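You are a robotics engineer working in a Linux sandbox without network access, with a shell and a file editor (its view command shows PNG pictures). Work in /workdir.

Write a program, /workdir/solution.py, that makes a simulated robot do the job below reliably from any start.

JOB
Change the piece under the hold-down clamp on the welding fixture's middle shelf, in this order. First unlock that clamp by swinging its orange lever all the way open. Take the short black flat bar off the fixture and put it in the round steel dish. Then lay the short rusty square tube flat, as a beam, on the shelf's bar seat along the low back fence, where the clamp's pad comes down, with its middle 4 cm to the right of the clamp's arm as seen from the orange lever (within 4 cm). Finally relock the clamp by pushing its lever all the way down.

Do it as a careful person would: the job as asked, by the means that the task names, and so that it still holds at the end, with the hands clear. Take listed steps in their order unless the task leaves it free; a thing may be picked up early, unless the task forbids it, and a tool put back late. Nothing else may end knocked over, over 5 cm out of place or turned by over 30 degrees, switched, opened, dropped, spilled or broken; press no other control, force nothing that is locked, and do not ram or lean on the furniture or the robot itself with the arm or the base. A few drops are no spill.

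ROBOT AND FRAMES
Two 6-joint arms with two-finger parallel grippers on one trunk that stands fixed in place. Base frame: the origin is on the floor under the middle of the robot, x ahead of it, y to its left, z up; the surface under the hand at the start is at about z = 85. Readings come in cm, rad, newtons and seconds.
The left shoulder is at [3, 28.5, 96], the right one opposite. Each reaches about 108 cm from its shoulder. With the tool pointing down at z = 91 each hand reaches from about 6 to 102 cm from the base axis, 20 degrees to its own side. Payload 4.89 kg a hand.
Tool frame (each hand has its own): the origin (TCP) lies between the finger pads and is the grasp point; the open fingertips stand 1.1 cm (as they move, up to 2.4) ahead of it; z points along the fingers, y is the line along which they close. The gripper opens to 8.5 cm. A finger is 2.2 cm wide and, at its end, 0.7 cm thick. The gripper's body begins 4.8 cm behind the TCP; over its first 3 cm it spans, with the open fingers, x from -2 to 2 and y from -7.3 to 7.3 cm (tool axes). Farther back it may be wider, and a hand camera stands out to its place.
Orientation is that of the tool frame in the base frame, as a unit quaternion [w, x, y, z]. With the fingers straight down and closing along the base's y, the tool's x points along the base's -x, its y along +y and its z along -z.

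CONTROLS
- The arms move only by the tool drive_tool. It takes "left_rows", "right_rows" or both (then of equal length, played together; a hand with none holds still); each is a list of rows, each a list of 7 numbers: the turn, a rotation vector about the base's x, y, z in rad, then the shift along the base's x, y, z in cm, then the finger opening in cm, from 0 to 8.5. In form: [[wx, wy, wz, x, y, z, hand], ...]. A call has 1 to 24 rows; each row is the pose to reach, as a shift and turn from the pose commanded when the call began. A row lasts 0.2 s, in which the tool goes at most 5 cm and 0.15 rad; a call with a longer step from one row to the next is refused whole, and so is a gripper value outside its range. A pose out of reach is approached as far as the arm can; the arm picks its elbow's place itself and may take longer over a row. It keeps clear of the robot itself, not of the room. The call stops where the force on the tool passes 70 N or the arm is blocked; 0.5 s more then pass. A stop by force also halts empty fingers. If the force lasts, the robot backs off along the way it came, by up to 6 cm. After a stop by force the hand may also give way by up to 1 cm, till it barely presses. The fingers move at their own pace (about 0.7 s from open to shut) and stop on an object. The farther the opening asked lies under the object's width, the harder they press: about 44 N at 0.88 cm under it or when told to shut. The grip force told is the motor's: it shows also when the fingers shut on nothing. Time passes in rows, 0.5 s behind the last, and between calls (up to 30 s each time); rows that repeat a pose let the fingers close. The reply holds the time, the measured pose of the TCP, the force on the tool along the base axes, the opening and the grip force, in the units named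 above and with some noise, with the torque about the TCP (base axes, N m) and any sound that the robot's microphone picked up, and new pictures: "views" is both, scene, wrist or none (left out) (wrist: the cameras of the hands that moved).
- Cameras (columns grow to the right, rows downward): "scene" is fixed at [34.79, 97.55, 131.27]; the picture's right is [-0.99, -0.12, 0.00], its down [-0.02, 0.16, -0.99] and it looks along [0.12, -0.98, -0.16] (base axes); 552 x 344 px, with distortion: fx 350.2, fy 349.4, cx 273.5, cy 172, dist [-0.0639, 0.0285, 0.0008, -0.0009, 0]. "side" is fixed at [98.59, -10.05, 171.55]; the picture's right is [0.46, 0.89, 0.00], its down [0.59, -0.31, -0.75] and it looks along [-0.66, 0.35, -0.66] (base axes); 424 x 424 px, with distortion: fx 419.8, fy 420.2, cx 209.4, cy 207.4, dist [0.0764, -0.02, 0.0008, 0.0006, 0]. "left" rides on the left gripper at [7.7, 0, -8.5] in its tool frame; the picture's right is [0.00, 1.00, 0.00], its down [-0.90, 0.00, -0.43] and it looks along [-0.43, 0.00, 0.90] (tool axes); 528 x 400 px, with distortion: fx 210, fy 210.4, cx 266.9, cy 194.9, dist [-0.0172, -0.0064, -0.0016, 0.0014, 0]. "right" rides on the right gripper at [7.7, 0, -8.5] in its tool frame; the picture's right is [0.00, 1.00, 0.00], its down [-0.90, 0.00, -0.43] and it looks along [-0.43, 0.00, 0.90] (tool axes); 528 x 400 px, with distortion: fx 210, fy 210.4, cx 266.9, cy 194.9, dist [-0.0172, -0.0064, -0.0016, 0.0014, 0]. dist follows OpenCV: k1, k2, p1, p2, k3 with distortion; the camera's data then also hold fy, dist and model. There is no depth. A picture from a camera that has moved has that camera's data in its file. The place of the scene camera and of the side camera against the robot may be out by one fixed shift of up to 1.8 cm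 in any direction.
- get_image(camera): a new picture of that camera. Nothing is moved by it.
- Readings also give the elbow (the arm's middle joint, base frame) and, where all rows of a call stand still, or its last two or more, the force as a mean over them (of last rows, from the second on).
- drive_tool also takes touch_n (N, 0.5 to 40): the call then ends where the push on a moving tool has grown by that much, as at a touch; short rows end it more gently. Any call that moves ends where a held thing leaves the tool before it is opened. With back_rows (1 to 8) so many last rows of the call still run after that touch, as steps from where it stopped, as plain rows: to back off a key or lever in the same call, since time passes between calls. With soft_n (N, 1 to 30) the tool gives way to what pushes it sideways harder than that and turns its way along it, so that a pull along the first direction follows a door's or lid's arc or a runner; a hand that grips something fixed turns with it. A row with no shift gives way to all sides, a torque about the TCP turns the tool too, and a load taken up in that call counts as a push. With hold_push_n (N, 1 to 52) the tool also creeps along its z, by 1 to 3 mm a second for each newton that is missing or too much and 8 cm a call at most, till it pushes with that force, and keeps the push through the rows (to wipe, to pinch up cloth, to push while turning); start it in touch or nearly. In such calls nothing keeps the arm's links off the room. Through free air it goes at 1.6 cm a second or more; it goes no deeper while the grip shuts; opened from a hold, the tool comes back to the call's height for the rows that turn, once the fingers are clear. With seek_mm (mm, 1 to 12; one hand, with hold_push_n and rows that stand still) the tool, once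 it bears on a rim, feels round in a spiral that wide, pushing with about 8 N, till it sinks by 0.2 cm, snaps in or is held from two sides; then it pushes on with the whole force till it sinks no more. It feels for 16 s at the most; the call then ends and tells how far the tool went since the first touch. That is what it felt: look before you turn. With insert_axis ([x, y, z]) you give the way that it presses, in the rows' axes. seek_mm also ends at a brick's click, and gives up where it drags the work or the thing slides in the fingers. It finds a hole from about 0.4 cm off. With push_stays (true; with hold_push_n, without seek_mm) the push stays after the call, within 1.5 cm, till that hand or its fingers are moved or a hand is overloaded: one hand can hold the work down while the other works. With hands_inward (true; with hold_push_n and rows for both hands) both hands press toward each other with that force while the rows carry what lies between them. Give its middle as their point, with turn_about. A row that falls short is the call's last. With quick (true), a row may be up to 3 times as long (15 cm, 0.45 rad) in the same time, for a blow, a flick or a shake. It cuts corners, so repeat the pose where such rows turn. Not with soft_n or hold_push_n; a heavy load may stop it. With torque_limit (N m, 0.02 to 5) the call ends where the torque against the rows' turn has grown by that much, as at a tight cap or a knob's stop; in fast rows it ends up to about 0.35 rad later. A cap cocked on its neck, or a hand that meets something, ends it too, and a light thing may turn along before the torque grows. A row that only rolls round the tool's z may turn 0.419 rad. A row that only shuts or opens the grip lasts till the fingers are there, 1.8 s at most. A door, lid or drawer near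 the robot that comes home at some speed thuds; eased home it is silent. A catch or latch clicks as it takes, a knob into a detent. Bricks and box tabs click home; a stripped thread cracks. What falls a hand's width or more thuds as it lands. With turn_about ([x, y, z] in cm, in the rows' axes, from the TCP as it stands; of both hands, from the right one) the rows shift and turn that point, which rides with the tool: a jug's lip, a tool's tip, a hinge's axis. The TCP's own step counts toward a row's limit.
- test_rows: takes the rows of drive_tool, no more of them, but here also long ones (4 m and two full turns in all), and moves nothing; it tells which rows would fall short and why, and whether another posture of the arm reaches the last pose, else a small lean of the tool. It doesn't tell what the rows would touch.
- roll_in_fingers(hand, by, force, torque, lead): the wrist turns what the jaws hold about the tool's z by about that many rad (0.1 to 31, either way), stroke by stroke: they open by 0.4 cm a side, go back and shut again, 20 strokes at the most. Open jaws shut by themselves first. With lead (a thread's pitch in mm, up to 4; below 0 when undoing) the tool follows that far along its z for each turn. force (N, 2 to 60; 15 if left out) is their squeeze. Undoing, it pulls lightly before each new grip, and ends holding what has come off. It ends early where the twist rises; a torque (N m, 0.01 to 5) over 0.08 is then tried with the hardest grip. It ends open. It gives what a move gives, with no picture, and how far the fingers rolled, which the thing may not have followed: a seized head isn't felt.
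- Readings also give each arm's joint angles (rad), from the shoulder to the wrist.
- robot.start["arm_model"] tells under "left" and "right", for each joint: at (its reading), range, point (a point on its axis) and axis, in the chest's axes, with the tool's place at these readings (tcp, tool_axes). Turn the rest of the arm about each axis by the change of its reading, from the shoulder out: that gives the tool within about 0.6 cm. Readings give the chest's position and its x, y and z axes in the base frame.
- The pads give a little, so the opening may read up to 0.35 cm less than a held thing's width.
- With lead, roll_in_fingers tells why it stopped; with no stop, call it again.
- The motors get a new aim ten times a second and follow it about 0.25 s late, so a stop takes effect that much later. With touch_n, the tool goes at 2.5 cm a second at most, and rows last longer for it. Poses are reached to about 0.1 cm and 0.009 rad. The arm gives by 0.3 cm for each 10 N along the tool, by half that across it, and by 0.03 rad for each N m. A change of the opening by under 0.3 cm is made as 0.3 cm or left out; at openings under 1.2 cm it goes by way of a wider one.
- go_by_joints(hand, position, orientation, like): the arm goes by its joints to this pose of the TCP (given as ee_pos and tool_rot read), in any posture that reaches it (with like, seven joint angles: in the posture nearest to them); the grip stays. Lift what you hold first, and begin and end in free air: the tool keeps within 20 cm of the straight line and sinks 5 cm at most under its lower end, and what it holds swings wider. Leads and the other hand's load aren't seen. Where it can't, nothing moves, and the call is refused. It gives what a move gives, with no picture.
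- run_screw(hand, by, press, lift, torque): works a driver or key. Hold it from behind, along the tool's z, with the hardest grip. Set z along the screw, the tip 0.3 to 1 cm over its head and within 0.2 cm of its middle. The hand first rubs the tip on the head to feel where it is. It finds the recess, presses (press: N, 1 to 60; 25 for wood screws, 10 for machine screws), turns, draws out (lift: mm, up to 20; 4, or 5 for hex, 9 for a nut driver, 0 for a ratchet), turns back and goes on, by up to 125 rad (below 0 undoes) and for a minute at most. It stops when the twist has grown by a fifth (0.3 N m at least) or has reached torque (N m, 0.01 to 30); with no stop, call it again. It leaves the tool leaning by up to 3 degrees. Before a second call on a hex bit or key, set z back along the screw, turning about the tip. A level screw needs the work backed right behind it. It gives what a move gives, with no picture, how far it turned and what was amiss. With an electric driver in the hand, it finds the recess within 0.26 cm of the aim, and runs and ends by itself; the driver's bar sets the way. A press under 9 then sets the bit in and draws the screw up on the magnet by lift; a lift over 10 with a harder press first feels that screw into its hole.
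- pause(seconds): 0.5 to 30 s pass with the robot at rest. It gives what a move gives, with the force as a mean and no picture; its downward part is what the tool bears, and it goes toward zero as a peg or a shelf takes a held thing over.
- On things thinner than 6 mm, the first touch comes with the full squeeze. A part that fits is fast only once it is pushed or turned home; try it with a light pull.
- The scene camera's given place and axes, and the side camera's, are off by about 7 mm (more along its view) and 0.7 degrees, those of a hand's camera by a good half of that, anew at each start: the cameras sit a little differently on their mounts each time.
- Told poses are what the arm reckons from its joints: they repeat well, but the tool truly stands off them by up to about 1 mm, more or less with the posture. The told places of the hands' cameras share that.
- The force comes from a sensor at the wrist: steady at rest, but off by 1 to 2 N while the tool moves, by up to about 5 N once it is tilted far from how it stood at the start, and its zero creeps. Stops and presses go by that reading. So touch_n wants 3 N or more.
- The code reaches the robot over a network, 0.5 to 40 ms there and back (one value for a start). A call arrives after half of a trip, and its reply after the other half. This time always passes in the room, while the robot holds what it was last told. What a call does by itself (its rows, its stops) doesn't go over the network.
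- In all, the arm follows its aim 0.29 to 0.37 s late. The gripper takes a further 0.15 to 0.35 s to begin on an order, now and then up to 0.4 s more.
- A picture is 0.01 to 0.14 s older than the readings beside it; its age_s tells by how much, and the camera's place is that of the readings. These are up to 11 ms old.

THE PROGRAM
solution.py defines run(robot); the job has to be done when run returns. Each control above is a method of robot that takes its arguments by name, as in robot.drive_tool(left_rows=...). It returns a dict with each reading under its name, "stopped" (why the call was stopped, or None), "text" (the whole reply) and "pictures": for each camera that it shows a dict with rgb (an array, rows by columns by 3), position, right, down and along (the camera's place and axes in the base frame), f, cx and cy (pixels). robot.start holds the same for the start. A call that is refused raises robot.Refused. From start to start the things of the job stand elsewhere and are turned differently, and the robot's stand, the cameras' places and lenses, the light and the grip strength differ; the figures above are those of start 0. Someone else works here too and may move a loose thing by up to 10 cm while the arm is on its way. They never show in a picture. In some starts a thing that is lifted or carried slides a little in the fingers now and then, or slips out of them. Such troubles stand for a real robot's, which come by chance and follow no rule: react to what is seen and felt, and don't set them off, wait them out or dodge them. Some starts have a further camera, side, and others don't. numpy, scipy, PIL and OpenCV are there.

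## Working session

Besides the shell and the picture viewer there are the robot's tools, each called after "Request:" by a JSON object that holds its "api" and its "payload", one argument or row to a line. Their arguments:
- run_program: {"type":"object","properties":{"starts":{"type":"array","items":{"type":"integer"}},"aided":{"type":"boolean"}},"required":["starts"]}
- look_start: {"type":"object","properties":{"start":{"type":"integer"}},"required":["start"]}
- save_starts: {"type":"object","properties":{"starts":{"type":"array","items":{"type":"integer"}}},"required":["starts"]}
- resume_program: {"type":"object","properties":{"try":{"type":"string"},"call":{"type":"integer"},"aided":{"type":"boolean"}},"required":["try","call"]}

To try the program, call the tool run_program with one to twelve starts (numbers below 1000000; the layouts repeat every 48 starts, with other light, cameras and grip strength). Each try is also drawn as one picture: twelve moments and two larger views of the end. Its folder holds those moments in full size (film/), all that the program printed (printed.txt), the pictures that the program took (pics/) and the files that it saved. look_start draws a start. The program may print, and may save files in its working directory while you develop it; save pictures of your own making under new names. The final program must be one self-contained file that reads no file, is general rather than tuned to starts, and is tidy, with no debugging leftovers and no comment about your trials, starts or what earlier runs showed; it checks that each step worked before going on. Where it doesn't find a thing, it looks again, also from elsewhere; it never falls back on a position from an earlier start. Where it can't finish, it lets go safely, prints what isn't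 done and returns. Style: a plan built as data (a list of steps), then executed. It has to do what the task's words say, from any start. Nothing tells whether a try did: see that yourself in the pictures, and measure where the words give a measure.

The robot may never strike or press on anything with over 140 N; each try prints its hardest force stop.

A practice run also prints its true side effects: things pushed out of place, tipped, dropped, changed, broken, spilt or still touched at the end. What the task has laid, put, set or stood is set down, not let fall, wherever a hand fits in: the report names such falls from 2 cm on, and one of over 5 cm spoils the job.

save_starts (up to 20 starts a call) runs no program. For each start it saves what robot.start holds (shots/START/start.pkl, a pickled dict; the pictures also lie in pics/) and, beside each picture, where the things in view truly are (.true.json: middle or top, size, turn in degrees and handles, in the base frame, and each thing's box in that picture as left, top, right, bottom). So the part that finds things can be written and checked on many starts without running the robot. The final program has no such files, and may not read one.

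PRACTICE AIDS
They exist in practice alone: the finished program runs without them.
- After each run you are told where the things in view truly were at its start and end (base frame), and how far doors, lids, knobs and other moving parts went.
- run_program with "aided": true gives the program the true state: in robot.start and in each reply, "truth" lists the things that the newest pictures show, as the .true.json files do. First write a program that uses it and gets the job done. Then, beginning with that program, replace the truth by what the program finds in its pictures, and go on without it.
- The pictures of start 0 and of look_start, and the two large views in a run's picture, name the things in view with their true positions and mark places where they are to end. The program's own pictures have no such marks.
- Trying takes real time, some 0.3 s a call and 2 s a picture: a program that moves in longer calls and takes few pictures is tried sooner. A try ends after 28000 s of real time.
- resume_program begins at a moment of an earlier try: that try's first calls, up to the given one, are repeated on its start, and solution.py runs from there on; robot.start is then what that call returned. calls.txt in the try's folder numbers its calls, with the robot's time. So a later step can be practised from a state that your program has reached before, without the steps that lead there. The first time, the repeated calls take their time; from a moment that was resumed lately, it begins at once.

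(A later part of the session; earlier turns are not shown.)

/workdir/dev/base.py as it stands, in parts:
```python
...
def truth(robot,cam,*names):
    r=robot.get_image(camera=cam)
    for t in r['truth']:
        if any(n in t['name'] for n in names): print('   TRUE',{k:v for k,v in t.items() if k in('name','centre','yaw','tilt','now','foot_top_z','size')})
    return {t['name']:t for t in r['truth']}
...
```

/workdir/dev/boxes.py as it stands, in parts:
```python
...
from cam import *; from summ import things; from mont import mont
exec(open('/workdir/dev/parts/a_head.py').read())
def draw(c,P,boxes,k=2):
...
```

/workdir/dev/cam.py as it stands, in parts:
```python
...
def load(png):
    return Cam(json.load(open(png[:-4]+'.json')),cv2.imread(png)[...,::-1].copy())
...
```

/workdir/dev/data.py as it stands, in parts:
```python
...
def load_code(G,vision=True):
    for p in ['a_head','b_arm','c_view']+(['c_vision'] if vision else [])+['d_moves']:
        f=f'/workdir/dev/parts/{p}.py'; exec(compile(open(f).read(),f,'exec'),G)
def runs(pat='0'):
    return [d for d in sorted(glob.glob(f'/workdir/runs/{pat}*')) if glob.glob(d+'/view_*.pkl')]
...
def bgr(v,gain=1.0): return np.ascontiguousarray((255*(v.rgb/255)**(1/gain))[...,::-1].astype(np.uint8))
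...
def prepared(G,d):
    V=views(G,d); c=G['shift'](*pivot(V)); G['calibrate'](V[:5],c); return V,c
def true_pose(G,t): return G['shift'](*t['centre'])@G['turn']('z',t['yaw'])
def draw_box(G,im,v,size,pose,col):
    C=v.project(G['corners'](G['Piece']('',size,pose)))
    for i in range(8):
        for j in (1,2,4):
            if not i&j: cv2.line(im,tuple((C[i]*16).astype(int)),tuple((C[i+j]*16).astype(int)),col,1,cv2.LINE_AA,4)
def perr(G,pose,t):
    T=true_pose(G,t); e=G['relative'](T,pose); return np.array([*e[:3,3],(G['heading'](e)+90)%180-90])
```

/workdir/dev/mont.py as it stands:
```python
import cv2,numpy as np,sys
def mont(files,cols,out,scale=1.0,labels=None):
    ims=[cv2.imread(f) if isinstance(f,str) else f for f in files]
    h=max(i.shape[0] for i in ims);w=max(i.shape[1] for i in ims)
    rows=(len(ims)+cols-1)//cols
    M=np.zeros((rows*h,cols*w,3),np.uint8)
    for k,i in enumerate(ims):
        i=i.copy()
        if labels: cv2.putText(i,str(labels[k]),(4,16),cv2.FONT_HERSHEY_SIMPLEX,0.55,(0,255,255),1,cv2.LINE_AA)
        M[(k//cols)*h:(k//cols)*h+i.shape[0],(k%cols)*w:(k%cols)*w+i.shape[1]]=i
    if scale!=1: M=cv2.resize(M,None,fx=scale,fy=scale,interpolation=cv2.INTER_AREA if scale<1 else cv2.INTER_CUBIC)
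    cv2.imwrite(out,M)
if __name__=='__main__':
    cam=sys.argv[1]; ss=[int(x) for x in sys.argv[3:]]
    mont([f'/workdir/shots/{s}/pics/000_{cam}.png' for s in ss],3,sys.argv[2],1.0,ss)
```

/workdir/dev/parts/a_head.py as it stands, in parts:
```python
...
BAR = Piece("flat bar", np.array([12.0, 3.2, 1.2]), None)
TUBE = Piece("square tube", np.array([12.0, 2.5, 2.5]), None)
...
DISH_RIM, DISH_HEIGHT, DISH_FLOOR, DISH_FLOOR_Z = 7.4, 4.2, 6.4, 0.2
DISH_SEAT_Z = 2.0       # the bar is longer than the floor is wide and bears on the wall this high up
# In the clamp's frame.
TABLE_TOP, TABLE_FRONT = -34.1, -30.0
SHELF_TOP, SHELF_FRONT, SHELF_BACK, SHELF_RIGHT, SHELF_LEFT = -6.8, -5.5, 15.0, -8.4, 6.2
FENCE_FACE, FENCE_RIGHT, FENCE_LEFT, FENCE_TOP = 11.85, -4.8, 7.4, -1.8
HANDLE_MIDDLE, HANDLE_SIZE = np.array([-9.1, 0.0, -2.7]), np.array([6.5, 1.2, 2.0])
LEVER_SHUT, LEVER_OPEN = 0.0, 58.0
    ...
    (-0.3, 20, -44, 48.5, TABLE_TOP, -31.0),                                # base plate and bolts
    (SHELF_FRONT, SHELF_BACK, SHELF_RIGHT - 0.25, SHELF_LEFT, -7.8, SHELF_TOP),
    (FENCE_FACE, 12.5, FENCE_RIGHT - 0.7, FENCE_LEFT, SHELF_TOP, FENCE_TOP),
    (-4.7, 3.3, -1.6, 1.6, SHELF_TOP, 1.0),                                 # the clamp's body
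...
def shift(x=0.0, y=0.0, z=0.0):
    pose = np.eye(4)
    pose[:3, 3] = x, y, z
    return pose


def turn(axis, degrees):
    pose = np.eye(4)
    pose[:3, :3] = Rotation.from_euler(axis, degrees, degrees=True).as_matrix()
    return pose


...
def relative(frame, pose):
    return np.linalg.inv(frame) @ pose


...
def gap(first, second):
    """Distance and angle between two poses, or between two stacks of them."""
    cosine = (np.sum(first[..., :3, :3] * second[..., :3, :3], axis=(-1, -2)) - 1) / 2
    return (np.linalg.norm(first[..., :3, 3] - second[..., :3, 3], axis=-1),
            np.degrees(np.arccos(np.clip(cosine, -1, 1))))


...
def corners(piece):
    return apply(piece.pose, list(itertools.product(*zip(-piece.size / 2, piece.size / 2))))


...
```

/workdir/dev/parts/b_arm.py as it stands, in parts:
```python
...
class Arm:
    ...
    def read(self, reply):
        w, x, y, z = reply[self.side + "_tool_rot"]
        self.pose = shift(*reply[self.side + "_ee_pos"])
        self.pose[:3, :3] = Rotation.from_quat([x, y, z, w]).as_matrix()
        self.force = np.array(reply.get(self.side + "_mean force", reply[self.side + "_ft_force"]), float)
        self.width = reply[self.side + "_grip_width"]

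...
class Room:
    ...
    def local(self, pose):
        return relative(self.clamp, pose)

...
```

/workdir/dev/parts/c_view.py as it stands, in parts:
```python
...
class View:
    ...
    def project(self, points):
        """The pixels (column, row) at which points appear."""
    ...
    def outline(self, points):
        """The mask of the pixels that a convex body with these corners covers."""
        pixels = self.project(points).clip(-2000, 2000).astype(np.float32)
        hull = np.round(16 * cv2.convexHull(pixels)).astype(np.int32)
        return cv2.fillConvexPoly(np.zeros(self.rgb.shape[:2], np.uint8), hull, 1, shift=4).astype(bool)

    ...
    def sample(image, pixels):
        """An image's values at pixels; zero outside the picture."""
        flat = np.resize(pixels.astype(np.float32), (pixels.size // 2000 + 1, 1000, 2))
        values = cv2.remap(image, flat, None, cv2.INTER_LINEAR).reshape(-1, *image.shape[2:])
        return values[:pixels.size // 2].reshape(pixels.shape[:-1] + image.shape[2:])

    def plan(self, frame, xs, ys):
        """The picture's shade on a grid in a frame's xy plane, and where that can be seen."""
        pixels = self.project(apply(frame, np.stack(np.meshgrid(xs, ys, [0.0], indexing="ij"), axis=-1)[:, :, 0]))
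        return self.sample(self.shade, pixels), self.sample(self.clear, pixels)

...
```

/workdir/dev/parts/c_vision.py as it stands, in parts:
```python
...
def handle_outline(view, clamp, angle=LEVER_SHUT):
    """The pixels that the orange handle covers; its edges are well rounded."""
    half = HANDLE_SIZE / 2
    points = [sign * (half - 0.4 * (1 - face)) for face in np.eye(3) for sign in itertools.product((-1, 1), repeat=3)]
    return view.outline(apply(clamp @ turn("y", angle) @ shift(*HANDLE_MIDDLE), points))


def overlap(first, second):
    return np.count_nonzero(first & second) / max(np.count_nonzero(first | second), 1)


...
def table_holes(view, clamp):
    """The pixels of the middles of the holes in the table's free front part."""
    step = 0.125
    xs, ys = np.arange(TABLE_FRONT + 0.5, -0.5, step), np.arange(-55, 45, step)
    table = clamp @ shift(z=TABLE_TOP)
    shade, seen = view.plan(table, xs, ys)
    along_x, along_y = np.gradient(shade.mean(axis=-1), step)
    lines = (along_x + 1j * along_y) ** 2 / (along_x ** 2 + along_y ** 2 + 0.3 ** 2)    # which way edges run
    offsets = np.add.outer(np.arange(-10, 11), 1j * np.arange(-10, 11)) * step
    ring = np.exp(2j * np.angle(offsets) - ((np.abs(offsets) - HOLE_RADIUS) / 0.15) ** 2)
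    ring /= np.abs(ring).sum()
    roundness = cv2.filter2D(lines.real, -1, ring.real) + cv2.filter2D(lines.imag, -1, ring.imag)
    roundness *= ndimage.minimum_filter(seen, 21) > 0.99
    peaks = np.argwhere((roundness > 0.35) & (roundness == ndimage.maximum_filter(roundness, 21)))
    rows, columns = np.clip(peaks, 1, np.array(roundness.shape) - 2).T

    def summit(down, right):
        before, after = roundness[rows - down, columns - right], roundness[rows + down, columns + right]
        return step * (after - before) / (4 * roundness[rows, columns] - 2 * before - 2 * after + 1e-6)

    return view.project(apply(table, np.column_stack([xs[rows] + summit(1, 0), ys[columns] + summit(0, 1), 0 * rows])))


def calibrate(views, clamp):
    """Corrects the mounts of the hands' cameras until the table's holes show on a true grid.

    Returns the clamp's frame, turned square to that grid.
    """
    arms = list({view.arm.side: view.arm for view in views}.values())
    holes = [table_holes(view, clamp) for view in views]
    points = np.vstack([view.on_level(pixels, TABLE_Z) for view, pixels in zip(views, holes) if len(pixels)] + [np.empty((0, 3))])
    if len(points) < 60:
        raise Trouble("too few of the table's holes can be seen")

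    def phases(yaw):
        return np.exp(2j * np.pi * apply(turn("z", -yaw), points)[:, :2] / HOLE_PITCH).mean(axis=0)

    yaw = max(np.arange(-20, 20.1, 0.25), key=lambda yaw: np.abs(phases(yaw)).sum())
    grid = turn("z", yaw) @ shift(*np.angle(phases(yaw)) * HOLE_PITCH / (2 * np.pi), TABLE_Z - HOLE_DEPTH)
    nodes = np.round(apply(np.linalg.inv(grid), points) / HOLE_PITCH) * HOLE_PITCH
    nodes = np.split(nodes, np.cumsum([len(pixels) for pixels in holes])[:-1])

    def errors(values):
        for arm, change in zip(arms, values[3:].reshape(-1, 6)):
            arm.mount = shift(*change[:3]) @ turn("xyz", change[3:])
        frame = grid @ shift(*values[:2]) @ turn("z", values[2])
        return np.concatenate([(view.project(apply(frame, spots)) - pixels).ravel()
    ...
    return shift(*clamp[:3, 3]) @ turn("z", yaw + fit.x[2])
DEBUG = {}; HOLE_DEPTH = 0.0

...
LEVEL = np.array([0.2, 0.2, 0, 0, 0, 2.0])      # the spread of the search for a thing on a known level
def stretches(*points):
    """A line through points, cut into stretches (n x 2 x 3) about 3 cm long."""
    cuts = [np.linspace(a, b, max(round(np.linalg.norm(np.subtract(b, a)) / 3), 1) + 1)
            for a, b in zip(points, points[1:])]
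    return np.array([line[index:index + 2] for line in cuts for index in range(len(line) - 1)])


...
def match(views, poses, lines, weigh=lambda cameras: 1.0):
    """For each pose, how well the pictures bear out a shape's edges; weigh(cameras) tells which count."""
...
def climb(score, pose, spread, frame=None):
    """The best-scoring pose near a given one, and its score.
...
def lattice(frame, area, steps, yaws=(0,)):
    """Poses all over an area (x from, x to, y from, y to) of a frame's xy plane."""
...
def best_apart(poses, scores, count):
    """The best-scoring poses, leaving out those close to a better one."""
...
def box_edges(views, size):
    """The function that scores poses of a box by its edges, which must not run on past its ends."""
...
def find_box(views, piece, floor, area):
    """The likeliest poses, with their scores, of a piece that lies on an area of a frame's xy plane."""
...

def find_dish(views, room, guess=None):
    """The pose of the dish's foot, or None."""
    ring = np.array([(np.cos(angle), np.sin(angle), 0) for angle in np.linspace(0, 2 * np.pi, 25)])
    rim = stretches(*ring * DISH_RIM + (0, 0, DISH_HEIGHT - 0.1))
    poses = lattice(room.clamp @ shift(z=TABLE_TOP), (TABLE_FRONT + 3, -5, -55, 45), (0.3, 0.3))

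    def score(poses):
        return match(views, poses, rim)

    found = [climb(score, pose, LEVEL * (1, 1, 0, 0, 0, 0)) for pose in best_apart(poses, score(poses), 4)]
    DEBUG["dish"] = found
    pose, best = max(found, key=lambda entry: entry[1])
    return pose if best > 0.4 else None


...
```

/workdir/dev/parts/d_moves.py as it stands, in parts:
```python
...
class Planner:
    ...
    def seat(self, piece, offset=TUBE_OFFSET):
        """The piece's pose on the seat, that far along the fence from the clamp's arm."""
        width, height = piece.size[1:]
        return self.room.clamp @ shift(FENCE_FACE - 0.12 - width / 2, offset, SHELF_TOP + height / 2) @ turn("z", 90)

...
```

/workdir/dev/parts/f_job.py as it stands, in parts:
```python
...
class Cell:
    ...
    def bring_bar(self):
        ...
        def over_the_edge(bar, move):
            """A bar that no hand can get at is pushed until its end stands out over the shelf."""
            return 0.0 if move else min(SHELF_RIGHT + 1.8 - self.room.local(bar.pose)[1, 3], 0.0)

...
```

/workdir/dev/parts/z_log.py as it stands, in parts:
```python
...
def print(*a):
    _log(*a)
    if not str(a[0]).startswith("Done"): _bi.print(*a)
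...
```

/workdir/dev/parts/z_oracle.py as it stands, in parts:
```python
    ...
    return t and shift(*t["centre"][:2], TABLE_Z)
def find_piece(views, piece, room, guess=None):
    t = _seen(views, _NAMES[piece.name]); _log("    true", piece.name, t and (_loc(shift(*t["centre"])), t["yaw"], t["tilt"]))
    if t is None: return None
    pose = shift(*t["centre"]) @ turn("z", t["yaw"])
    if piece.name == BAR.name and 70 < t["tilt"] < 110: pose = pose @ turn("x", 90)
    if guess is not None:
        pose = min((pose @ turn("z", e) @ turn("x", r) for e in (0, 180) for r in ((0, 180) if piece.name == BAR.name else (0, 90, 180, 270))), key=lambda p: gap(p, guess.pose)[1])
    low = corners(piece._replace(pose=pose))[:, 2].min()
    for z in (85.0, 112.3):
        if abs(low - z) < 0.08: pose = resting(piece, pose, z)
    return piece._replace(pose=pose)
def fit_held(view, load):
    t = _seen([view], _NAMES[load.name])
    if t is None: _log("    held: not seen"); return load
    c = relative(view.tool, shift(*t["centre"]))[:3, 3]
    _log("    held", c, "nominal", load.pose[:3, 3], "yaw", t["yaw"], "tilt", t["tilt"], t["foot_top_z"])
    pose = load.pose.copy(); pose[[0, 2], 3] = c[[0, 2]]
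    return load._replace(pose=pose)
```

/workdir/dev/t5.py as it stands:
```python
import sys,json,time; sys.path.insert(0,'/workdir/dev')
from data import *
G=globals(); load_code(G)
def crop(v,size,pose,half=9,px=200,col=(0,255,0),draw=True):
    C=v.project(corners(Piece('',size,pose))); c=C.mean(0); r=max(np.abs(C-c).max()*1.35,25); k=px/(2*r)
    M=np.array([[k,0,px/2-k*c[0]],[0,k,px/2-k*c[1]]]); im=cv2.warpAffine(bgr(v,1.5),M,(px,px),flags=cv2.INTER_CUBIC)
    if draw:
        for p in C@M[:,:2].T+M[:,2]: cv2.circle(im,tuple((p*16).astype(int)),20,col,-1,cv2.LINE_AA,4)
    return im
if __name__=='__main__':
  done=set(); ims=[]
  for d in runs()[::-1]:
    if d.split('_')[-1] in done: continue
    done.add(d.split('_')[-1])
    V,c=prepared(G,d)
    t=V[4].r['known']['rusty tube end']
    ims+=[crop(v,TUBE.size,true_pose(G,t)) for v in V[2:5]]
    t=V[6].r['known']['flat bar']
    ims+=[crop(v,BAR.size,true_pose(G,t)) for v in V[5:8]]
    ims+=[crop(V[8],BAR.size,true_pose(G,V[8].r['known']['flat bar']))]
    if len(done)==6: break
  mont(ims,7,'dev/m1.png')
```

```bash
cd /workdir; python - <<'E'
p='/workdir/dev/parts/a_head.py'; s=open(p).read()
s=s.replace("-6.8, -5.5, 15.0, -8.4, 6.2","-6.8, -5.55, 15.0, -8.15, 6.6").replace("11.85, -4.8, 7.4, -1.8","11.9, -4.7, 7.4, -1.75")
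s=s.replace("SHELF_RIGHT - 0.25, SHELF_LEFT","SHELF_RIGHT - 0.5, SHELF_LEFT").replace("FENCE_RIGHT - 0.7,","FENCE_RIGHT - 0.8,")
s=s.replace("np.array([-9.1, 0.0, -2.7]), np.array([6.5, 1.2, 2.0])","np.array([-9.05, 0.0, -2.7]), np.array([6.6, 1.2, 2.0])")
s=s.replace("TABLE_TOP, TABLE_FRONT = -34.1, -30.0\n","TABLE_TOP, TABLE_FRONT, TABLE_RIGHT, TABLE_LEFT = -34.1, -30.0, -55.0, 45.0\nPLATE_TOP, PLATE_FRONT = -33.1, 0.0\n")
open(p,'w').write(s)
p='/workdir/dev/parts/f_job.py'; s=open(p).read()
s=s.replace("SHELF_RIGHT + 1.8","SHELF_RIGHT + 1.55")
open(p,'w').write(s)
p='/workdir/dev/parts/d_moves.py'; s=open(p).read()
s=s.replace("FENCE_FACE - 0.12 -","FENCE_FACE - 0.17 -")
open(p,'w').write(s)
p='/workdir/dev/parts/c_vision.py'; s=open(p).read()
s=s.replace("TABLE_Z - HOLE_DEPTH)","TABLE_Z)").replace("DEBUG = {}; HOLE_DEPTH = 0.0","DEBUG = {}").replace("np.arange(-55, 45, step)","np.arange(TABLE_RIGHT, TABLE_LEFT, step)")
s=s[:s.index("def find_dish(")]
s+='''def find_piece(views, piece, room, guess=None):
    """The piece as it lies near the guess, or anywhere without one; None if it does not show."""
    places = [(SHELF_TOP, (SHELF_FRONT, FENCE_FACE - 0.4, SHELF_RIGHT - 0.5, SHELF_LEFT)),
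              (TABLE_TOP, (TABLE_FRONT + 1.5, PLATE_FRONT - 0.5, TABLE_RIGHT + 2, TABLE_LEFT)),
              (PLATE_TOP, (PLATE_FRONT - 0.5, 12, -35, 35))]
    if room.dish is not None:
        x, y, z = room.local(room.dish)[:3, 3]
        places.append((z + DISH_SEAT_Z - 0.4, (x - 1.5, x + 1.5, y - 1.5, y + 1.5)))
    length, width, height = size = BAR.size if piece.name == BAR.name else TUBE.size
    sizes = {0: size, 90: np.array([length, height, width])} if width > height else {0: size}
    found = []
    for (floor, area), roll in itertools.product(places, sizes):
        if guess is not None:
            middle = room.local(guess.pose)[:3, 3]
            area = np.clip(np.reshape(area, (2, 2)), middle[:2, None] - 6, middle[:2, None] + 6)
            if abs(middle[2] - floor) > 8 or np.ptp(area, axis=1).min() < 0.5:
                continue
        boxes = find_box(views, piece._replace(size=sizes[roll]), room.clamp @ shift(z=floor), area)
        found += [(score - 0.02 * bool(roll), pose @ turn("x", roll)) for pose, score in boxes]
    DEBUG["piece"] = sorted(found, key=lambda entry: -entry[0])
    score, pose = max(found, key=lambda entry: entry[0], default=(0, None))
    if score < 0.35:
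        return None
    if guess is not None:
        alike = [pose @ turn("z", end) @ turn("x", roll) for end in (0, 180) for roll in range(0, 360, 90 * len(sizes))]
        pose = min(alike, key=lambda other: gap(other, guess.pose)[1])
    return piece._replace(pose=pose)


def fit_held(view, load):
    """The piece in the hand as it lies now: it may have slid, or turned between the fingers."""
    edges, nominal = box_edges([view], load.size), view.tool @ load.pose

    def score(poses):
        distance, angle = gap(poses, nominal)
        return edges(poses) - 0.02 * distance - 0.002 * angle

    pose, best = climb(score, nominal, np.array([0.5, 0.03, 0.5, 0, 5, 0]), view.tool)
    DEBUG["held"] = best, edges(nominal[None])[0]
    return load._replace(pose=relative(view.tool, pose))


def find_dish(views, room):
    """The pose of the dish's foot, or None."""
    ring = np.array([(np.cos(angle), np.sin(angle), 0) for angle in np.linspace(0, 2 * np.pi, 25)])
    rim = stretches(*ring * DISH_RIM + (0, 0, DISH_HEIGHT - 0.1))

    def score(poses):
        return match(views, poses, rim)

    area = (TABLE_FRONT + 2, PLATE_FRONT - 5, TABLE_RIGHT, TABLE_LEFT)
    poses = lattice(room.clamp @ shift(z=TABLE_TOP), area, (0.35, 0.35))
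    found = [climb(score, pose, LEVEL * (1, 1, 0, 0, 0, 0)) for pose in best_apart(poses, score(poses), 3)]
    DEBUG["dish"] = found
    pose, best = max(found, key=lambda entry: entry[1])
    return pose if best > 0.45 else None


def fit_lever(views, clamp):
    """The lever's angle, which is that of a stop if it is close to one; None if the handle does not show."""
    angles = np.arange(LEVER_SHUT - 5, LEVER_OPEN + 6, 0.5)
    scores = np.zeros(len(angles))
    for view in views:
        outlines = [handle_outline(view, clamp, angle) & (view.clear > 0) for angle in angles]
        orange = view.orange() & ndimage.binary_dilation(np.any(outlines, axis=0), iterations=3)
        scores = np.maximum(scores, [overlap(orange, outline) * (outline.sum() > 300) for outline in outlines])
    angle = angles[scores.argmax()]
    DEBUG["lever"] = scores.max(), angle
    if scores.max() < 0.65:
        return None
    return LEVER_SHUT if angle < LEVER_SHUT + 3.2 else LEVER_OPEN if angle > LEVER_OPEN - 3.2 else angle


def fit_clamp(views, rough):
    """The clamp's frame, from the edges of the shelf, of the clamp's foot and of the fence; or None."""
    def level(z, *points):
        return stretches(*[(x, y, z) for x, y in points])

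    lines = np.vstack([
        level(SHELF_TOP, (6, SHELF_RIGHT), (SHELF_FRONT, SHELF_RIGHT), (SHELF_FRONT, -2.5)),
        level(SHELF_TOP + 0.3, (2.85, -0.8), (2.85, -2.4), (-5.1, -2.4), (-5.1, -0.6)),
        level(FENCE_TOP, (FENCE_FACE, FENCE_RIGHT), (FENCE_FACE, 1.0))])

    def score(poses):
        return match(views, poses, lines)

    poses = lattice(rough, (-2.5, 2.5, -2.5, 2.5), (0.1, 0.1))
    clamp, best = climb(score, poses[score(poses).argmax()], LEVEL * (0.3, 0.3, 0, 0, 0, 0))
    DEBUG["clamp"] = best, np.sort(score(poses[gap(poses, clamp)[0] > 0.45]))[-1]
    return clamp if best > 0.5 else None
'''
open(p,'w').write(s)
E
cat > dev/t12.py <<'E'
import sys,json,time; sys.path.insert(0,'/workdir/dev')
from data import *
from t5 import crop
G=globals(); load_code(G)
done=set(); ims=[]
for d in runs()[::-1]:
    V,c=prepared(G,d)
    if d.split('_')[-1] not in done:
        e=fit_clamp(V[5:7],c@shift(.7,-.6)); print(d[14:],'clamp',(e-c)[:2,3],np.array(DEBUG['clamp']))
    done.add(d.split('_')[-1])
    for v in V:
        if v.load is None or d[14:17]<'012': continue
        t=v.truth.get({'flat bar':'flat bar','square tube':'rusty tube end'}[v.load.name])
        if t is None: continue
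        f=fit_held(v,v.load); T=relative(v.tool,shift(*t['centre']))[:3,3]
        print('  ',len(ims),v.load.name[:4],'true-nom',T-v.load.pose[:3,3],'fit-true',f.pose[:3,3]-T,'ang %.1f'%gap(f.pose,v.load.pose)[1],'tilt',t['tilt'],np.array(DEBUG['held']))
        im=bgr(v,1.6); draw_box(G,im,v,v.load.size,v.tool@f.pose,(0,255,0)); ims.append(im[40:380,170:370])
mont(ims[:24],8,'dev/m1.png',1,range(24))
E
export OMP_NUM_THREADS=1 OPENBLAS_NUM_THREADS=1; python dev/t12.py
```

```text
014_start5 clamp [0.11 0.03] [0.7  0.54]
   0 flat true-nom [ 0.11 -0.02 -0.05] fit-true [-0.69 -0.05  0.71] ang 1.1 tilt 122 [0.73 0.58]
   1 squa true-nom [-0.02  0.03  0.06] fit-true [-0.4  -0.08  0.17] ang 1.6 tilt 90 [0.66 0.48]
014_start3 clamp [ 0.06 -0.01] [0.67 0.5 ]
   2 flat true-nom [0.08 0.02 0.01] fit-true [-0.2 -0.1  0. ] ang 0.3 tilt 58 [0.6  0.49]
   3 squa true-nom [ 0.02 -0.03 -0.03] fit-true [-0.69  0.02  0.56] ang 2.0 tilt 90 [0.72 0.6 ]
014_start18 clamp [0.05 0.05] [0.78 0.57]
   4 flat true-nom [ 0.05 -0.01  0.1 ] fit-true [-0.23 -0.01  0.09] ang 0.4 tilt 122 [0.66 0.55]
   5 squa true-nom [-0.05 -0.05 -0.12] fit-true [-0.89  0.06  0.9 ] ang 3.2 tilt 90 [0.7  0.38]
014_start13 clamp [0.09 0.06] [0.75 0.51]
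   6 flat true-nom [0.   0.02 0.05] fit-true [-0.21 -0.01 -0.18] ang 3.5 tilt 58 [0.54 0.51]
   7 squa true-nom [-0.06  0.05  0.  ] fit-true [-0.24 -0.05  0.18] ang 1.7 tilt 90 [0.65 0.54]
012_start47 clamp [0.03 0.11] [0.77 0.55]
   8 flat true-nom [-0.06 -0.02 -0.06] fit-true [-0.07 -0.01  0.06] ang 1.2 tilt 0 [0.66 0.57]
   9 squa true-nom [ 0.   -0.03  0.07] fit-true [-0.14  0.08  0.25] ang 1.3 tilt 100 [0.73 0.62]
   10 flat true-nom [ 0.01 -0.01 -0.04] fit-true [-0.12  0.12  0.04] ang 0.8 tilt 60 [0.69 0.5 ]
   11 flat true-nom [0.01 0.01 0.02] fit-true [-0.11  0.03  0.04] ang 0.2 tilt 1 [0.78 0.66]
   12 squa true-nom [ 0.03 -0.    0.04] fit-true [-0.37  0.05  0.37] ang 1.4 tilt 90 [0.72 0.57]
012_start29 clamp [0.26 0.12] [0.75 0.53]
   13 flat true-nom [-0.28  0.05  0.21] fit-true [-0.52 -0.09  0.52] ang 3.2 tilt 3 [0.43 0.2 ]
   14 flat true-nom [ 0.71 -0.02  0.77] fit-true [-0.52  0.02 -0.32] ang 3.8 tilt 120 [0.47 0.29]
012_start11 clamp [0.15 0.05] [0.75 0.56]
   15 flat true-nom [ 0.01 -0.05 -0.02] fit-true [-0.27 -0.03  0.06] ang 0.0 tilt 0 [0.66 0.39]
   16 squa true-nom [-0.05  0.02 -0.03] fit-true [ 0.08 -0.07 -0.23] ang 0.9 tilt 10 [0.59 0.53]
011_start32 clamp [-0.03  0.16] [0.72 0.53]
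010_start0 clamp [0.13 0.09] [0.78 0.58]
```

View /workdir/dev/m1.png

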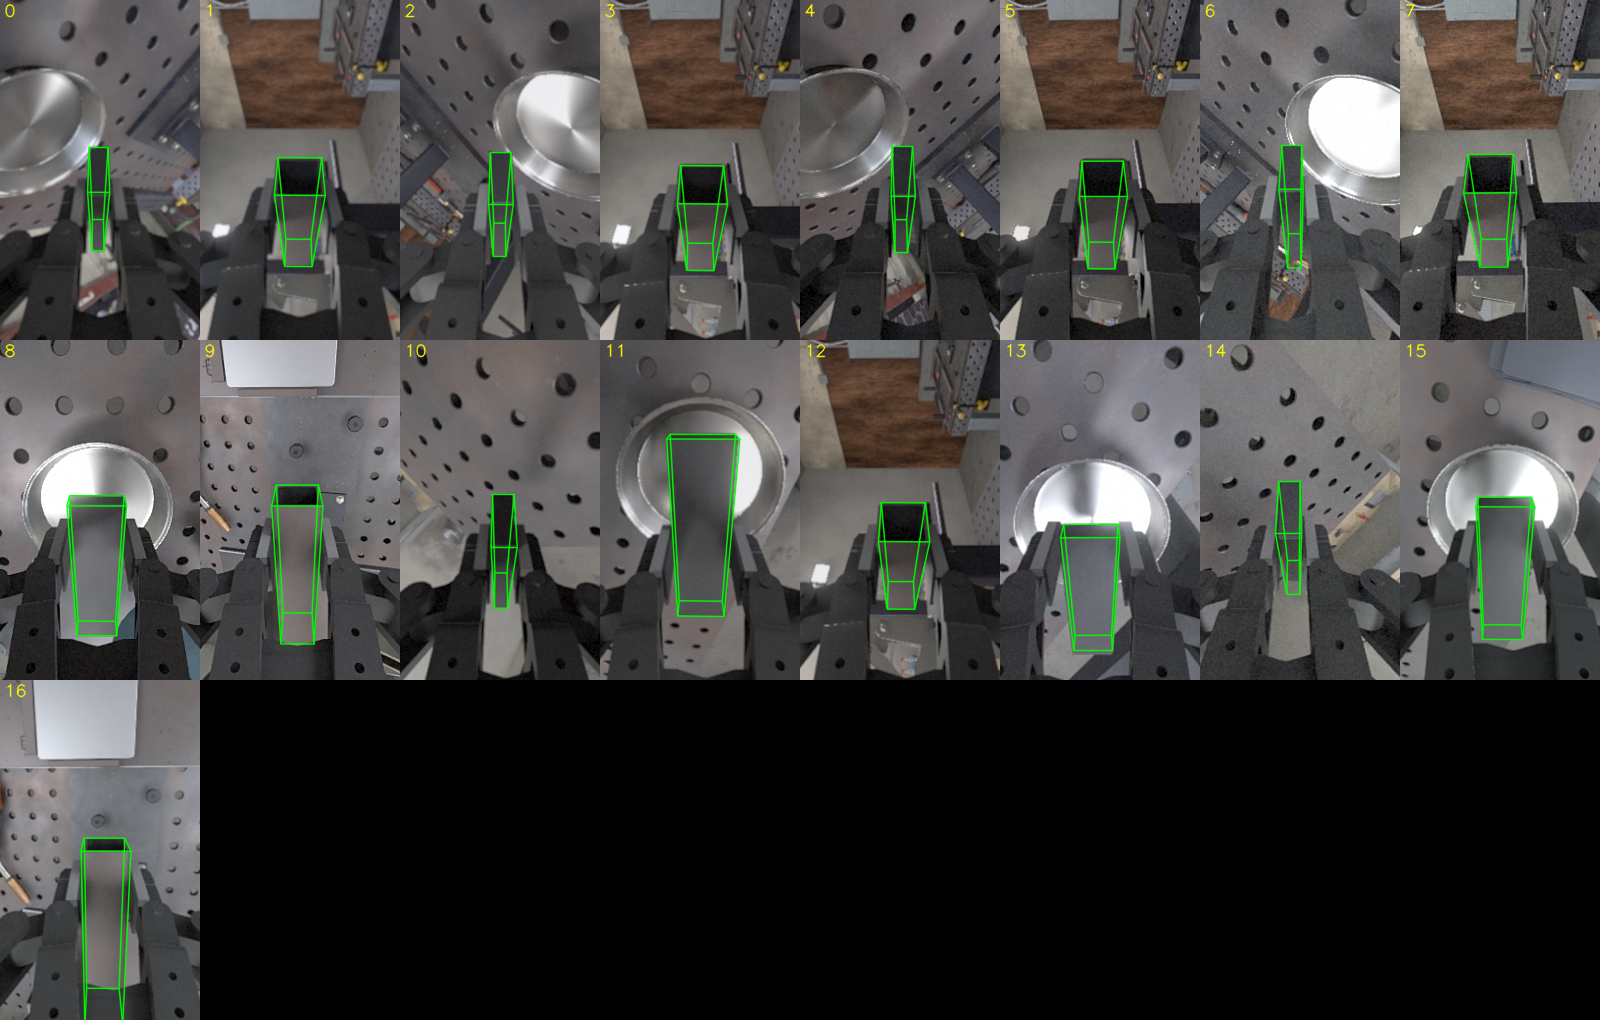

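```bash
cd /workdir; python - <<'E'
p='/workdir/dev/parts/c_vision.py'; s=open(p).read()
a=s.index("def fit_held("); b=s.index("def find_dish(")
s=s[:a]+'''def fit_held(view, load):
    """The piece in the hand as it lies now: it may have slid, or turned between the fingers."""
    edges, pads = box_edges([view], load.size), view.tool @ turn("x", 90)
    gripped = np.linalg.inv(view.tool @ load.pose) @ pads
    sight = (pads - view.pose)[:3, 3] / gap(pads, view.pose)[0]

    def score(poses):
        """A slide along the line of sight hardly shows, so it is the last to be believed."""
        slide, angle = (poses - pads)[:, :3, 3], gap(poses, pads)[1]
        return (edges(poses @ np.linalg.inv(gripped)) - 0.04 * np.linalg.norm(slide, axis=1)
                - 0.5 * (slide @ sight) ** 2 - 0.002 * angle)

    poses = lattice(pads, (-1.6, 1.6, -1.6, 1.6), (0.15, 0.15), np.arange(-30, 31, 2))
    pose, best = climb(score, poses[score(poses).argmax()], np.array([0.1, 0.1, 0.07, 0, 0, 1.0]), pads)
    DEBUG["held"] = best, score(pads[None])[0]
    pose = relative(view.tool, pose @ np.linalg.inv(gripped))
    return load._replace(pose=shift(y=load.pose[1, 3] - pose[1, 3]) @ pose)


'''+s[b:]
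open(p,'w').write(s)
E
sed -i 's/    if d.split(._.)\[-1\] not in done:/    if 0:/' dev/t12.py
export OMP_NUM_THREADS=1 OPENBLAS_NUM_THREADS=1; time python dev/t12.py
```

```text
   0 flat true-nom [ 0.11 -0.02 -0.05] fit-true [-0.28  0.02  0.14] ang 0.5 tilt 122 [0.68 0.58]
   1 squa true-nom [-0.02  0.03  0.06] fit-true [-0.14 -0.03 -0.1 ] ang 1.0 tilt 90 [0.62 0.48]
   2 flat true-nom [0.08 0.02 0.01] fit-true [-0.15 -0.02 -0.05] ang 0.4 tilt 58 [0.59 0.49]
   3 squa true-nom [ 0.02 -0.03 -0.03] fit-true [-0.12  0.03  0.03] ang 0.7 tilt 90 [0.67 0.6 ]
   4 flat true-nom [ 0.05 -0.01  0.1 ] fit-true [-0.1   0.01 -0.05] ang 0.6 tilt 122 [0.65 0.55]
   5 squa true-nom [-0.05 -0.05 -0.12] fit-true [-0.05  0.05  0.03] ang 0.9 tilt 90 [0.67 0.38]
   6 flat true-nom [0.   0.02 0.05] fit-true [-0.21 -0.02 -0.24] ang 4.0 tilt 58 [0.54 0.51]
   7 squa true-nom [-0.06  0.05  0.  ] fit-true [-0.08 -0.05  0.03] ang 1.2 tilt 90 [0.63 0.54]
   8 flat true-nom [-0.06 -0.02 -0.06] fit-true [-0.08  0.02 -0.16] ang 2.4 tilt 0 [0.64 0.57]
   9 squa true-nom [ 0.   -0.03  0.07] fit-true [-0.06  0.03  0.02] ang 0.8 tilt 100 [0.7  0.62]
   10 flat true-nom [ 0.01 -0.01 -0.04] fit-true [-0.11  0.01  0.01] ang 0.8 tilt 60 [0.69 0.5 ]
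   11 flat true-nom [0.01 0.01 0.02] fit-true [-0.07 -0.01 -0.02] ang 0.0 tilt 1 [0.77 0.66]
   12 squa true-nom [ 0.03 -0.    0.04] fit-true [-0.09  0.    0.05] ang 0.7 tilt 90 [0.68 0.57]
   13 flat true-nom [-0.28  0.05  0.21] fit-true [ 0.07 -0.05 -0.12] ang 4.9 tilt 3 [0.38 0.2 ]
   14 flat true-nom [ 0.71 -0.02  0.77] fit-true [-0.03  0.02 -0.18] ang 10.7 tilt 120 [0.54 0.29]
   15 flat true-nom [ 0.01 -0.05 -0.02] fit-true [-0.21  0.05 -0.03] ang 0.6 tilt 0 [0.65 0.39]
   16 squa true-nom [-0.05  0.02 -0.03] fit-true [-0.07 -0.02 -0.05] ang 2.4 tilt 10 [0.61 0.53]
real	0m29.862s
user	0m25.566s
sys	0m2.216s
```

```bash
cd /workdir; cat > dev/t13.py <<'E'
import sys,json,time; sys.path.insert(0,'/workdir/dev')
from data import *
from t5 import crop
from types import SimpleNamespace as NS
G=globals(); load_code(G)
from multiprocessing import Pool
def job(d):
    V,c=prepared(G,d); out=[]; ims=[]
    for v in V[5:]:
        D=v.r['known'].get('steel parts dish'); room=NS(clamp=c,dish=D and shift(*D['centre'][:2],85),local=lambda p:relative(c,p))
        for P,n in ((BAR,'flat bar'),(TUBE,'rusty tube end')):
            t=v.truth.get(n)
            if t is None or (v.load and v.load.name==P.name) or t['centre'][2]<80: continue
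            T=true_pose(G,t); px=v.project(corners(P._replace(pose=T)))
            if gap(T,v.pose)[0]>36 or v.sample(v.clear,px).mean()<.7: continue
            r=find_piece([v],P,room,P._replace(pose=shift(1,-1)@T@turn('z',5))); F=DEBUG['piece']
            e=perr(G,F[0][1],t) if F else np.full(4,9.); nxt=[s for s,p in F if gap(p,F[0][1])[0]>.8][:1]
            bad=r is None or np.abs(e[:3]).max()>.35 or abs(e[3])>3
            out.append((bad,n,relative(c,T)[2,3]>-10,e,F[0][0] if F else 0,f"{d[14:]} {v.r['call']} {n[:4]} {relative(c,T)[:3,3].round(1)} t{t['tilt']} e{e} {F[0][0] if F else 0:.2f} {np.array(nxt)}"))
            if bad:
                im=bgr(v,1.4)
                if F: draw_box(G,im,v,P.size,F[0][1],(0,255,0))
                u,w=np.clip(px.mean(0).astype(int),100,[428,300]); ims.append(im[w-100:w+100,u-100:u+100])
        if D and 'steel parts dish' in v.truth and gap(room.dish,v.pose)[0]<36 and v.sample(v.clear,v.project(room.dish[:3,3]+[[0,0,4]]))[0]>0:
            find_dish([v],room); p,s=max(DEBUG['dish'],key=lambda e:e[1]); e=np.r_[(p-room.dish)[:3,3],0]; bad=np.abs(e).max()>.45 or s<.5
            out.append((bad,'dish',v.load is not None,e,s,f"{d[14:]} {v.r['call']} dish e{e} {s:.2f}"))
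            if bad: ims.append(cv2.resize(bgr(v,1.4),(264,200))[:,32:232])
    return out,ims
R=Pool(2).map(job,[d for d in runs() if re.search(sys.argv[1],d)],1); out=sum([r[0] for r in R],[]); ims=sum([r[1] for r in R],[])
for k,o in enumerate([o for o in out if o[0]][:32]): print(k,o[-1])
for key in sorted({o[1:3] for o in out}):
    g=[o for o in out if o[1:3]==key and not o[0]]; E=np.array([o[3] for o in g]); S=[o[4] for o in g]
    if g: print(key,len(g),'/',len([o for o in out if o[1:3]==key]),'mean',E.mean(0),'sd',E.std(0),'score',np.percentile(S,[0,10,50]))
if ims: mont(ims[:32],8,'dev/m1.png',1,range(32))
E
export OMP_NUM_THREADS=1 OPENBLAS_NUM_THREADS=1; time python dev/t13.py '010_start0|011_start32|012_start(11|29|47|5)|014'
```

```text
0 011_start32 63 dish e[-0.02 -0.53  0.    0.  ] 0.60
1 011_start32 76 flat [-22.8 -45.4 -31.7] t1 e[ 0.04  0.41 -1.8   0.57] 0.47 [0.46]
2 012_start11 15 flat [ 9.1 -3.8 -6.2] t0 e[ 0.57 -0.03 -0.    0.88] 0.37 [0.33]
3 012_start29 15 flat [ 9.1 -3.8 -6.2] t0 e[-0.22 -0.22 -0.    4.85] 0.38 [0.36]
4 012_start29 75 dish e[ 0.56 -0.17  0.    0.  ] 0.61
5 012_start47 16 flat [ 9.1 -3.8 -6.2] t0 e[ 0.95 -0.37 -0.    7.69] 0.37 [0.36]
6 012_start5 15 flat [ 9.1 -3.8 -6.2] t0 e[ 0.01 -0.35 -0.    7.  ] 0.38 [0.36]
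7 014_start18 15 flat [ 9.1 -3.8 -6.2] t0 e[ 0.02 -0.52 -0.    8.28] 0.35 [0.32]
8 014_start3 15 flat [ 9.1 -3.8 -6.2] t0 e[ 0.02 -0.43 -0.    7.33] 0.37 [0.35]
9 014_start3 120 rust [10.5 -4.5 -5.5] t90 e[-0.19  0.01 -0.05  3.16] 0.53 [0.41]
10 014_start5 15 flat [ 9.1 -3.8 -6.2] t0 e[-0.01 -0.41 -0.    6.68] 0.39 [0.33]
('dish', False) 12 / 13 mean [ 0.18 -0.07  0.    0.  ] sd [0.13 0.17 0.   0.  ] score [0.53 0.69 0.73]
('dish', True) 8 / 9 mean [ 0.06 -0.05  0.    0.  ] sd [0.18 0.25 0.   0.  ] score [0.6  0.6  0.65]
('flat bar', np.False_) 10 / 11 mean [ 0.01  0.09 -0.03 -0.  ] sd [0.1  0.08 0.1  1.02] score [0.45 0.46 0.6 ]
('flat bar', np.True_) 48 / 55 mean [-0.02  0.   -0.   -0.06] sd [0.11 0.1  0.   0.88] score [0.38 0.43 0.49]
('rusty tube end', np.False_) 24 / 24 mean [-0.01 -0.01 -0.05  0.51] sd [0.08 0.11 0.   0.64] score [0.37 0.43 0.51]
('rusty tube end', np.True_) 12 / 13 mean [ 0.01  0.02 -0.05  0.06] sd [0.07 0.08 0.   0.71] score [0.46 0.47 0.51]
real	1m6.392s
user	1m45.373s
sys	0m3.200s
```

View /workdir/dev/m1.png

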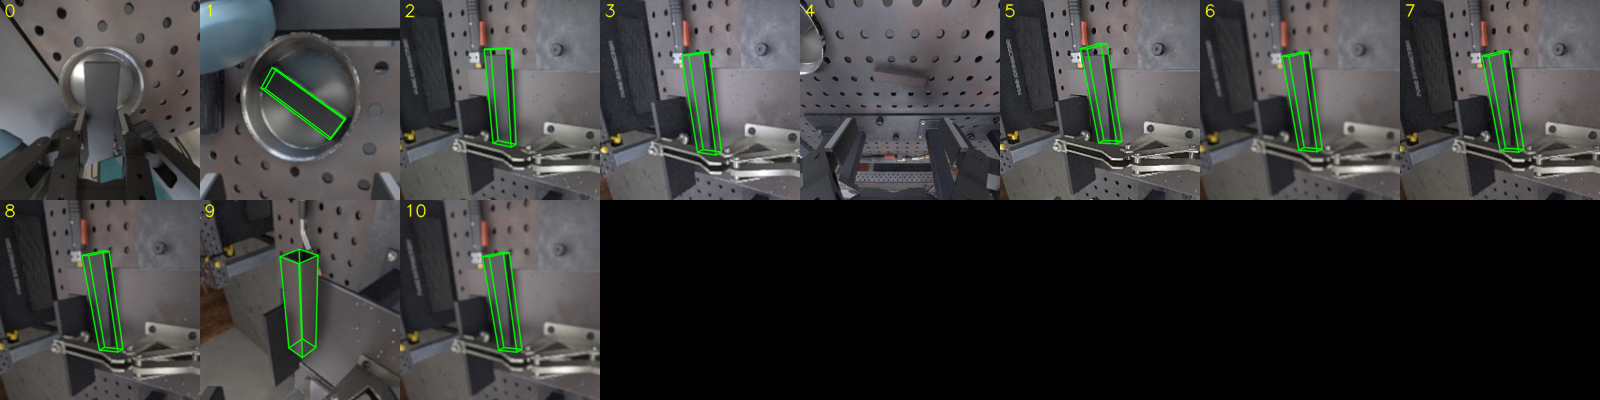

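```bash
cd /workdir; cat > dev/t14.py <<'E'
import sys,json,time; sys.path.insert(0,'/workdir/dev')
from data import *
G=globals(); load_code(G)
ims=[];L=[]
for d in [d for d in runs() if re.search('010_start0|011_start32|012_start(11|29|47)|014',d)]:
    V,c=prepared(G,d); n=0
    for v in V[::-1]:
        D=v.truth.get('steel parts dish')
        if not D: continue
        p=shift(*D['centre'][:2],89.1)
        if gap(p,v.pose)[0]>30 or v.sample(v.clear,v.project(p[None,:3,3]))[0]==0 or v.load: continue
        xs=np.arange(-9,9,1/18); im=(np.exp(v.plan(p@turn('z',D['yaw']),xs,xs)[0])-20).clip(0,255)[...,::-1].astype(np.uint8).copy()
        for a in np.arange(0,360,15): cv2.circle(im,(int(round(162+18*7.4*np.cos(np.radians(a)))),int(round(162+18*7.4*np.sin(np.radians(a))))),1,(0,255,0),-1)
        ims.append(im); L.append(d[14:]); break
mont(ims[:8],4,'dev/m1.png',1,L)
E
export OMP_NUM_THREADS=1 OPENBLAS_NUM_THREADS=1; python dev/t14.py
```

```text
(no output)
```

View /workdir/dev/m1.png

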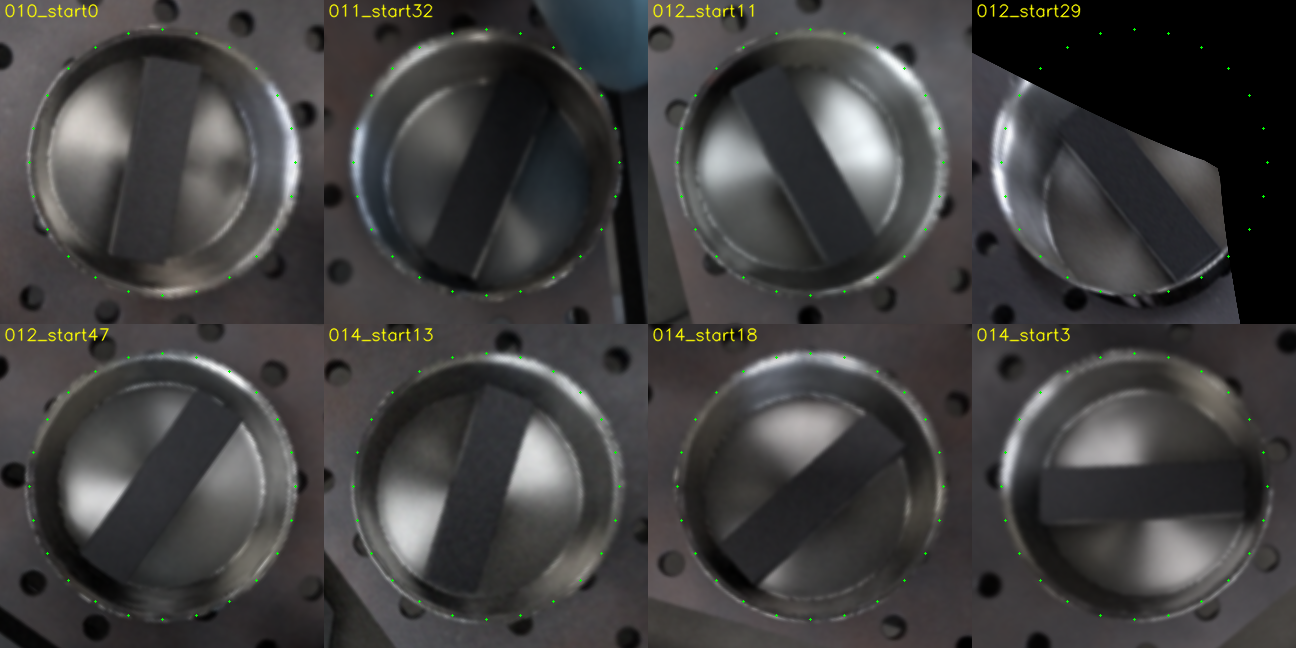

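```bash
cd /workdir; cat > dev/t15.py <<'E'
import sys,json,time; sys.path.insert(0,'/workdir/dev')
from data import *
G=globals(); load_code(G)
ring=np.array([(np.cos(a),np.sin(a),0) for a in np.linspace(0,2*np.pi,25)])
models={'7.4':[(7.4,4.1)],'7.6':[(7.6,4.0)],'7.6+7.1':[(7.6,4.0),(7.1,4.0)],'7.65+7.15':[(7.65,4.0),(7.15,4.0)],'7.7+7.2':[(7.7,4),(7.2,4)],'7.65+7.15+fl':[(7.65,4.0),(7.15,4.0),(6.4,.3)],'7.65+7.15 z4.2':[(7.65,4.2),(7.15,4.2)],'7.65+7.15 z3.8':[(7.65,3.8),(7.15,3.8)]}
R={k:{'near':[],'held':[],'table':[]} for k in models}
for d in [d for d in runs() if re.search('010_start0|011_start32|012_start(11|29|47|5)|014',d)]:
    V,c=prepared(G,d); sets=[('table',V[2:5],V[4].r['known']['steel parts dish'])]
    for v in V[5:]:
        D=v.truth.get('steel parts dish')
        if D and gap(shift(*D['centre']),v.pose)[0]<32 and v.sample(v.clear,v.project(np.array([D['centre']])))[0]+(v.load is not None)>0: sets.append(('held' if v.load else 'near',[v],D))
    for kind,vs,D in sets:
        T=shift(*D['centre'][:2],85); P=lattice(T,(-1,1,-1,1),(.08,.08))
        for k,m in models.items():
            s=match(vs,P,np.vstack([stretches(*ring*r+(0,0,z)) for r,z in m])); R[k][kind].append([*(P[s.argmax()]-T)[:2,3],s.max()])
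for k in R: print(k.ljust(15),' | '.join(f"{kind} {np.mean(A,0)} sd{np.std(A,0)[:2]} max {np.hypot(*np.array(A)[:,:2].T).max():.2f}" for kind,A in R[k].items()))
E
export OMP_NUM_THREADS=1 OPENBLAS_NUM_THREADS=1; python dev/t15.py
```

```text
7.4             near [ 0.27 -0.11  0.71] sd[0.18 0.14] max 0.60 | held [ 0.06 -0.1   0.59] sd[0.17 0.23] max 0.53 | table [ 0.23 -0.1   0.72] sd[0.13 0.17] max 0.53
7.6             near [ 0.19 -0.09  0.72] sd[0.16 0.11] max 0.45 | held [ 0.02 -0.03  0.63] sd[0.16 0.18] max 0.45 | table [ 0.02 -0.04  0.76] sd[0.12 0.09] max 0.34
7.6+7.1         near [ 0.05 -0.07  0.7 ] sd[0.13 0.11] max 0.37 | held [-0.02 -0.01  0.55] sd[0.06 0.11] max 0.22 | table [ 0.   -0.01  0.68] sd[0.1  0.07] max 0.19
7.65+7.15       near [ 0.08 -0.03  0.69] sd[0.21 0.12] max 0.67 | held [-0.04 -0.01  0.55] sd[0.09 0.15] max 0.25 | table [ 0.03 -0.04  0.68] sd[0.16 0.1 ] max 0.41
7.7+7.2         near [ 0.06 -0.05  0.65] sd[0.11 0.13] max 0.34 | held [-0.01  0.01  0.54] sd[0.14 0.21] max 0.32 | table [ 0.07 -0.09  0.67] sd[0.16 0.12] max 0.45
7.65+7.15+fl    near [ 0.07 -0.09  0.64] sd[0.19 0.17] max 0.79 | held [ 0.03 -0.05  0.52] sd[0.21 0.24] max 0.85 | table [ 0.08 -0.08  0.63] sd[0.2  0.11] max 0.48
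7.65+7.15 z4.2  near [ 0.03 -0.04  0.64] sd[0.08 0.09] max 0.22 | held [-0.07  0.    0.54] sd[0.08 0.13] max 0.25 | table [-0.02  0.02  0.67] sd[0.12 0.1 ] max 0.23
7.65+7.15 z3.8  near [ 0.11 -0.07  0.7 ] sd[0.25 0.09] max 0.84 | held [ 0.02 -0.01  0.54] sd[0.08 0.18] max 0.30 | table [ 0.1  -0.06  0.68] sd[0.15 0.07] max 0.37
```

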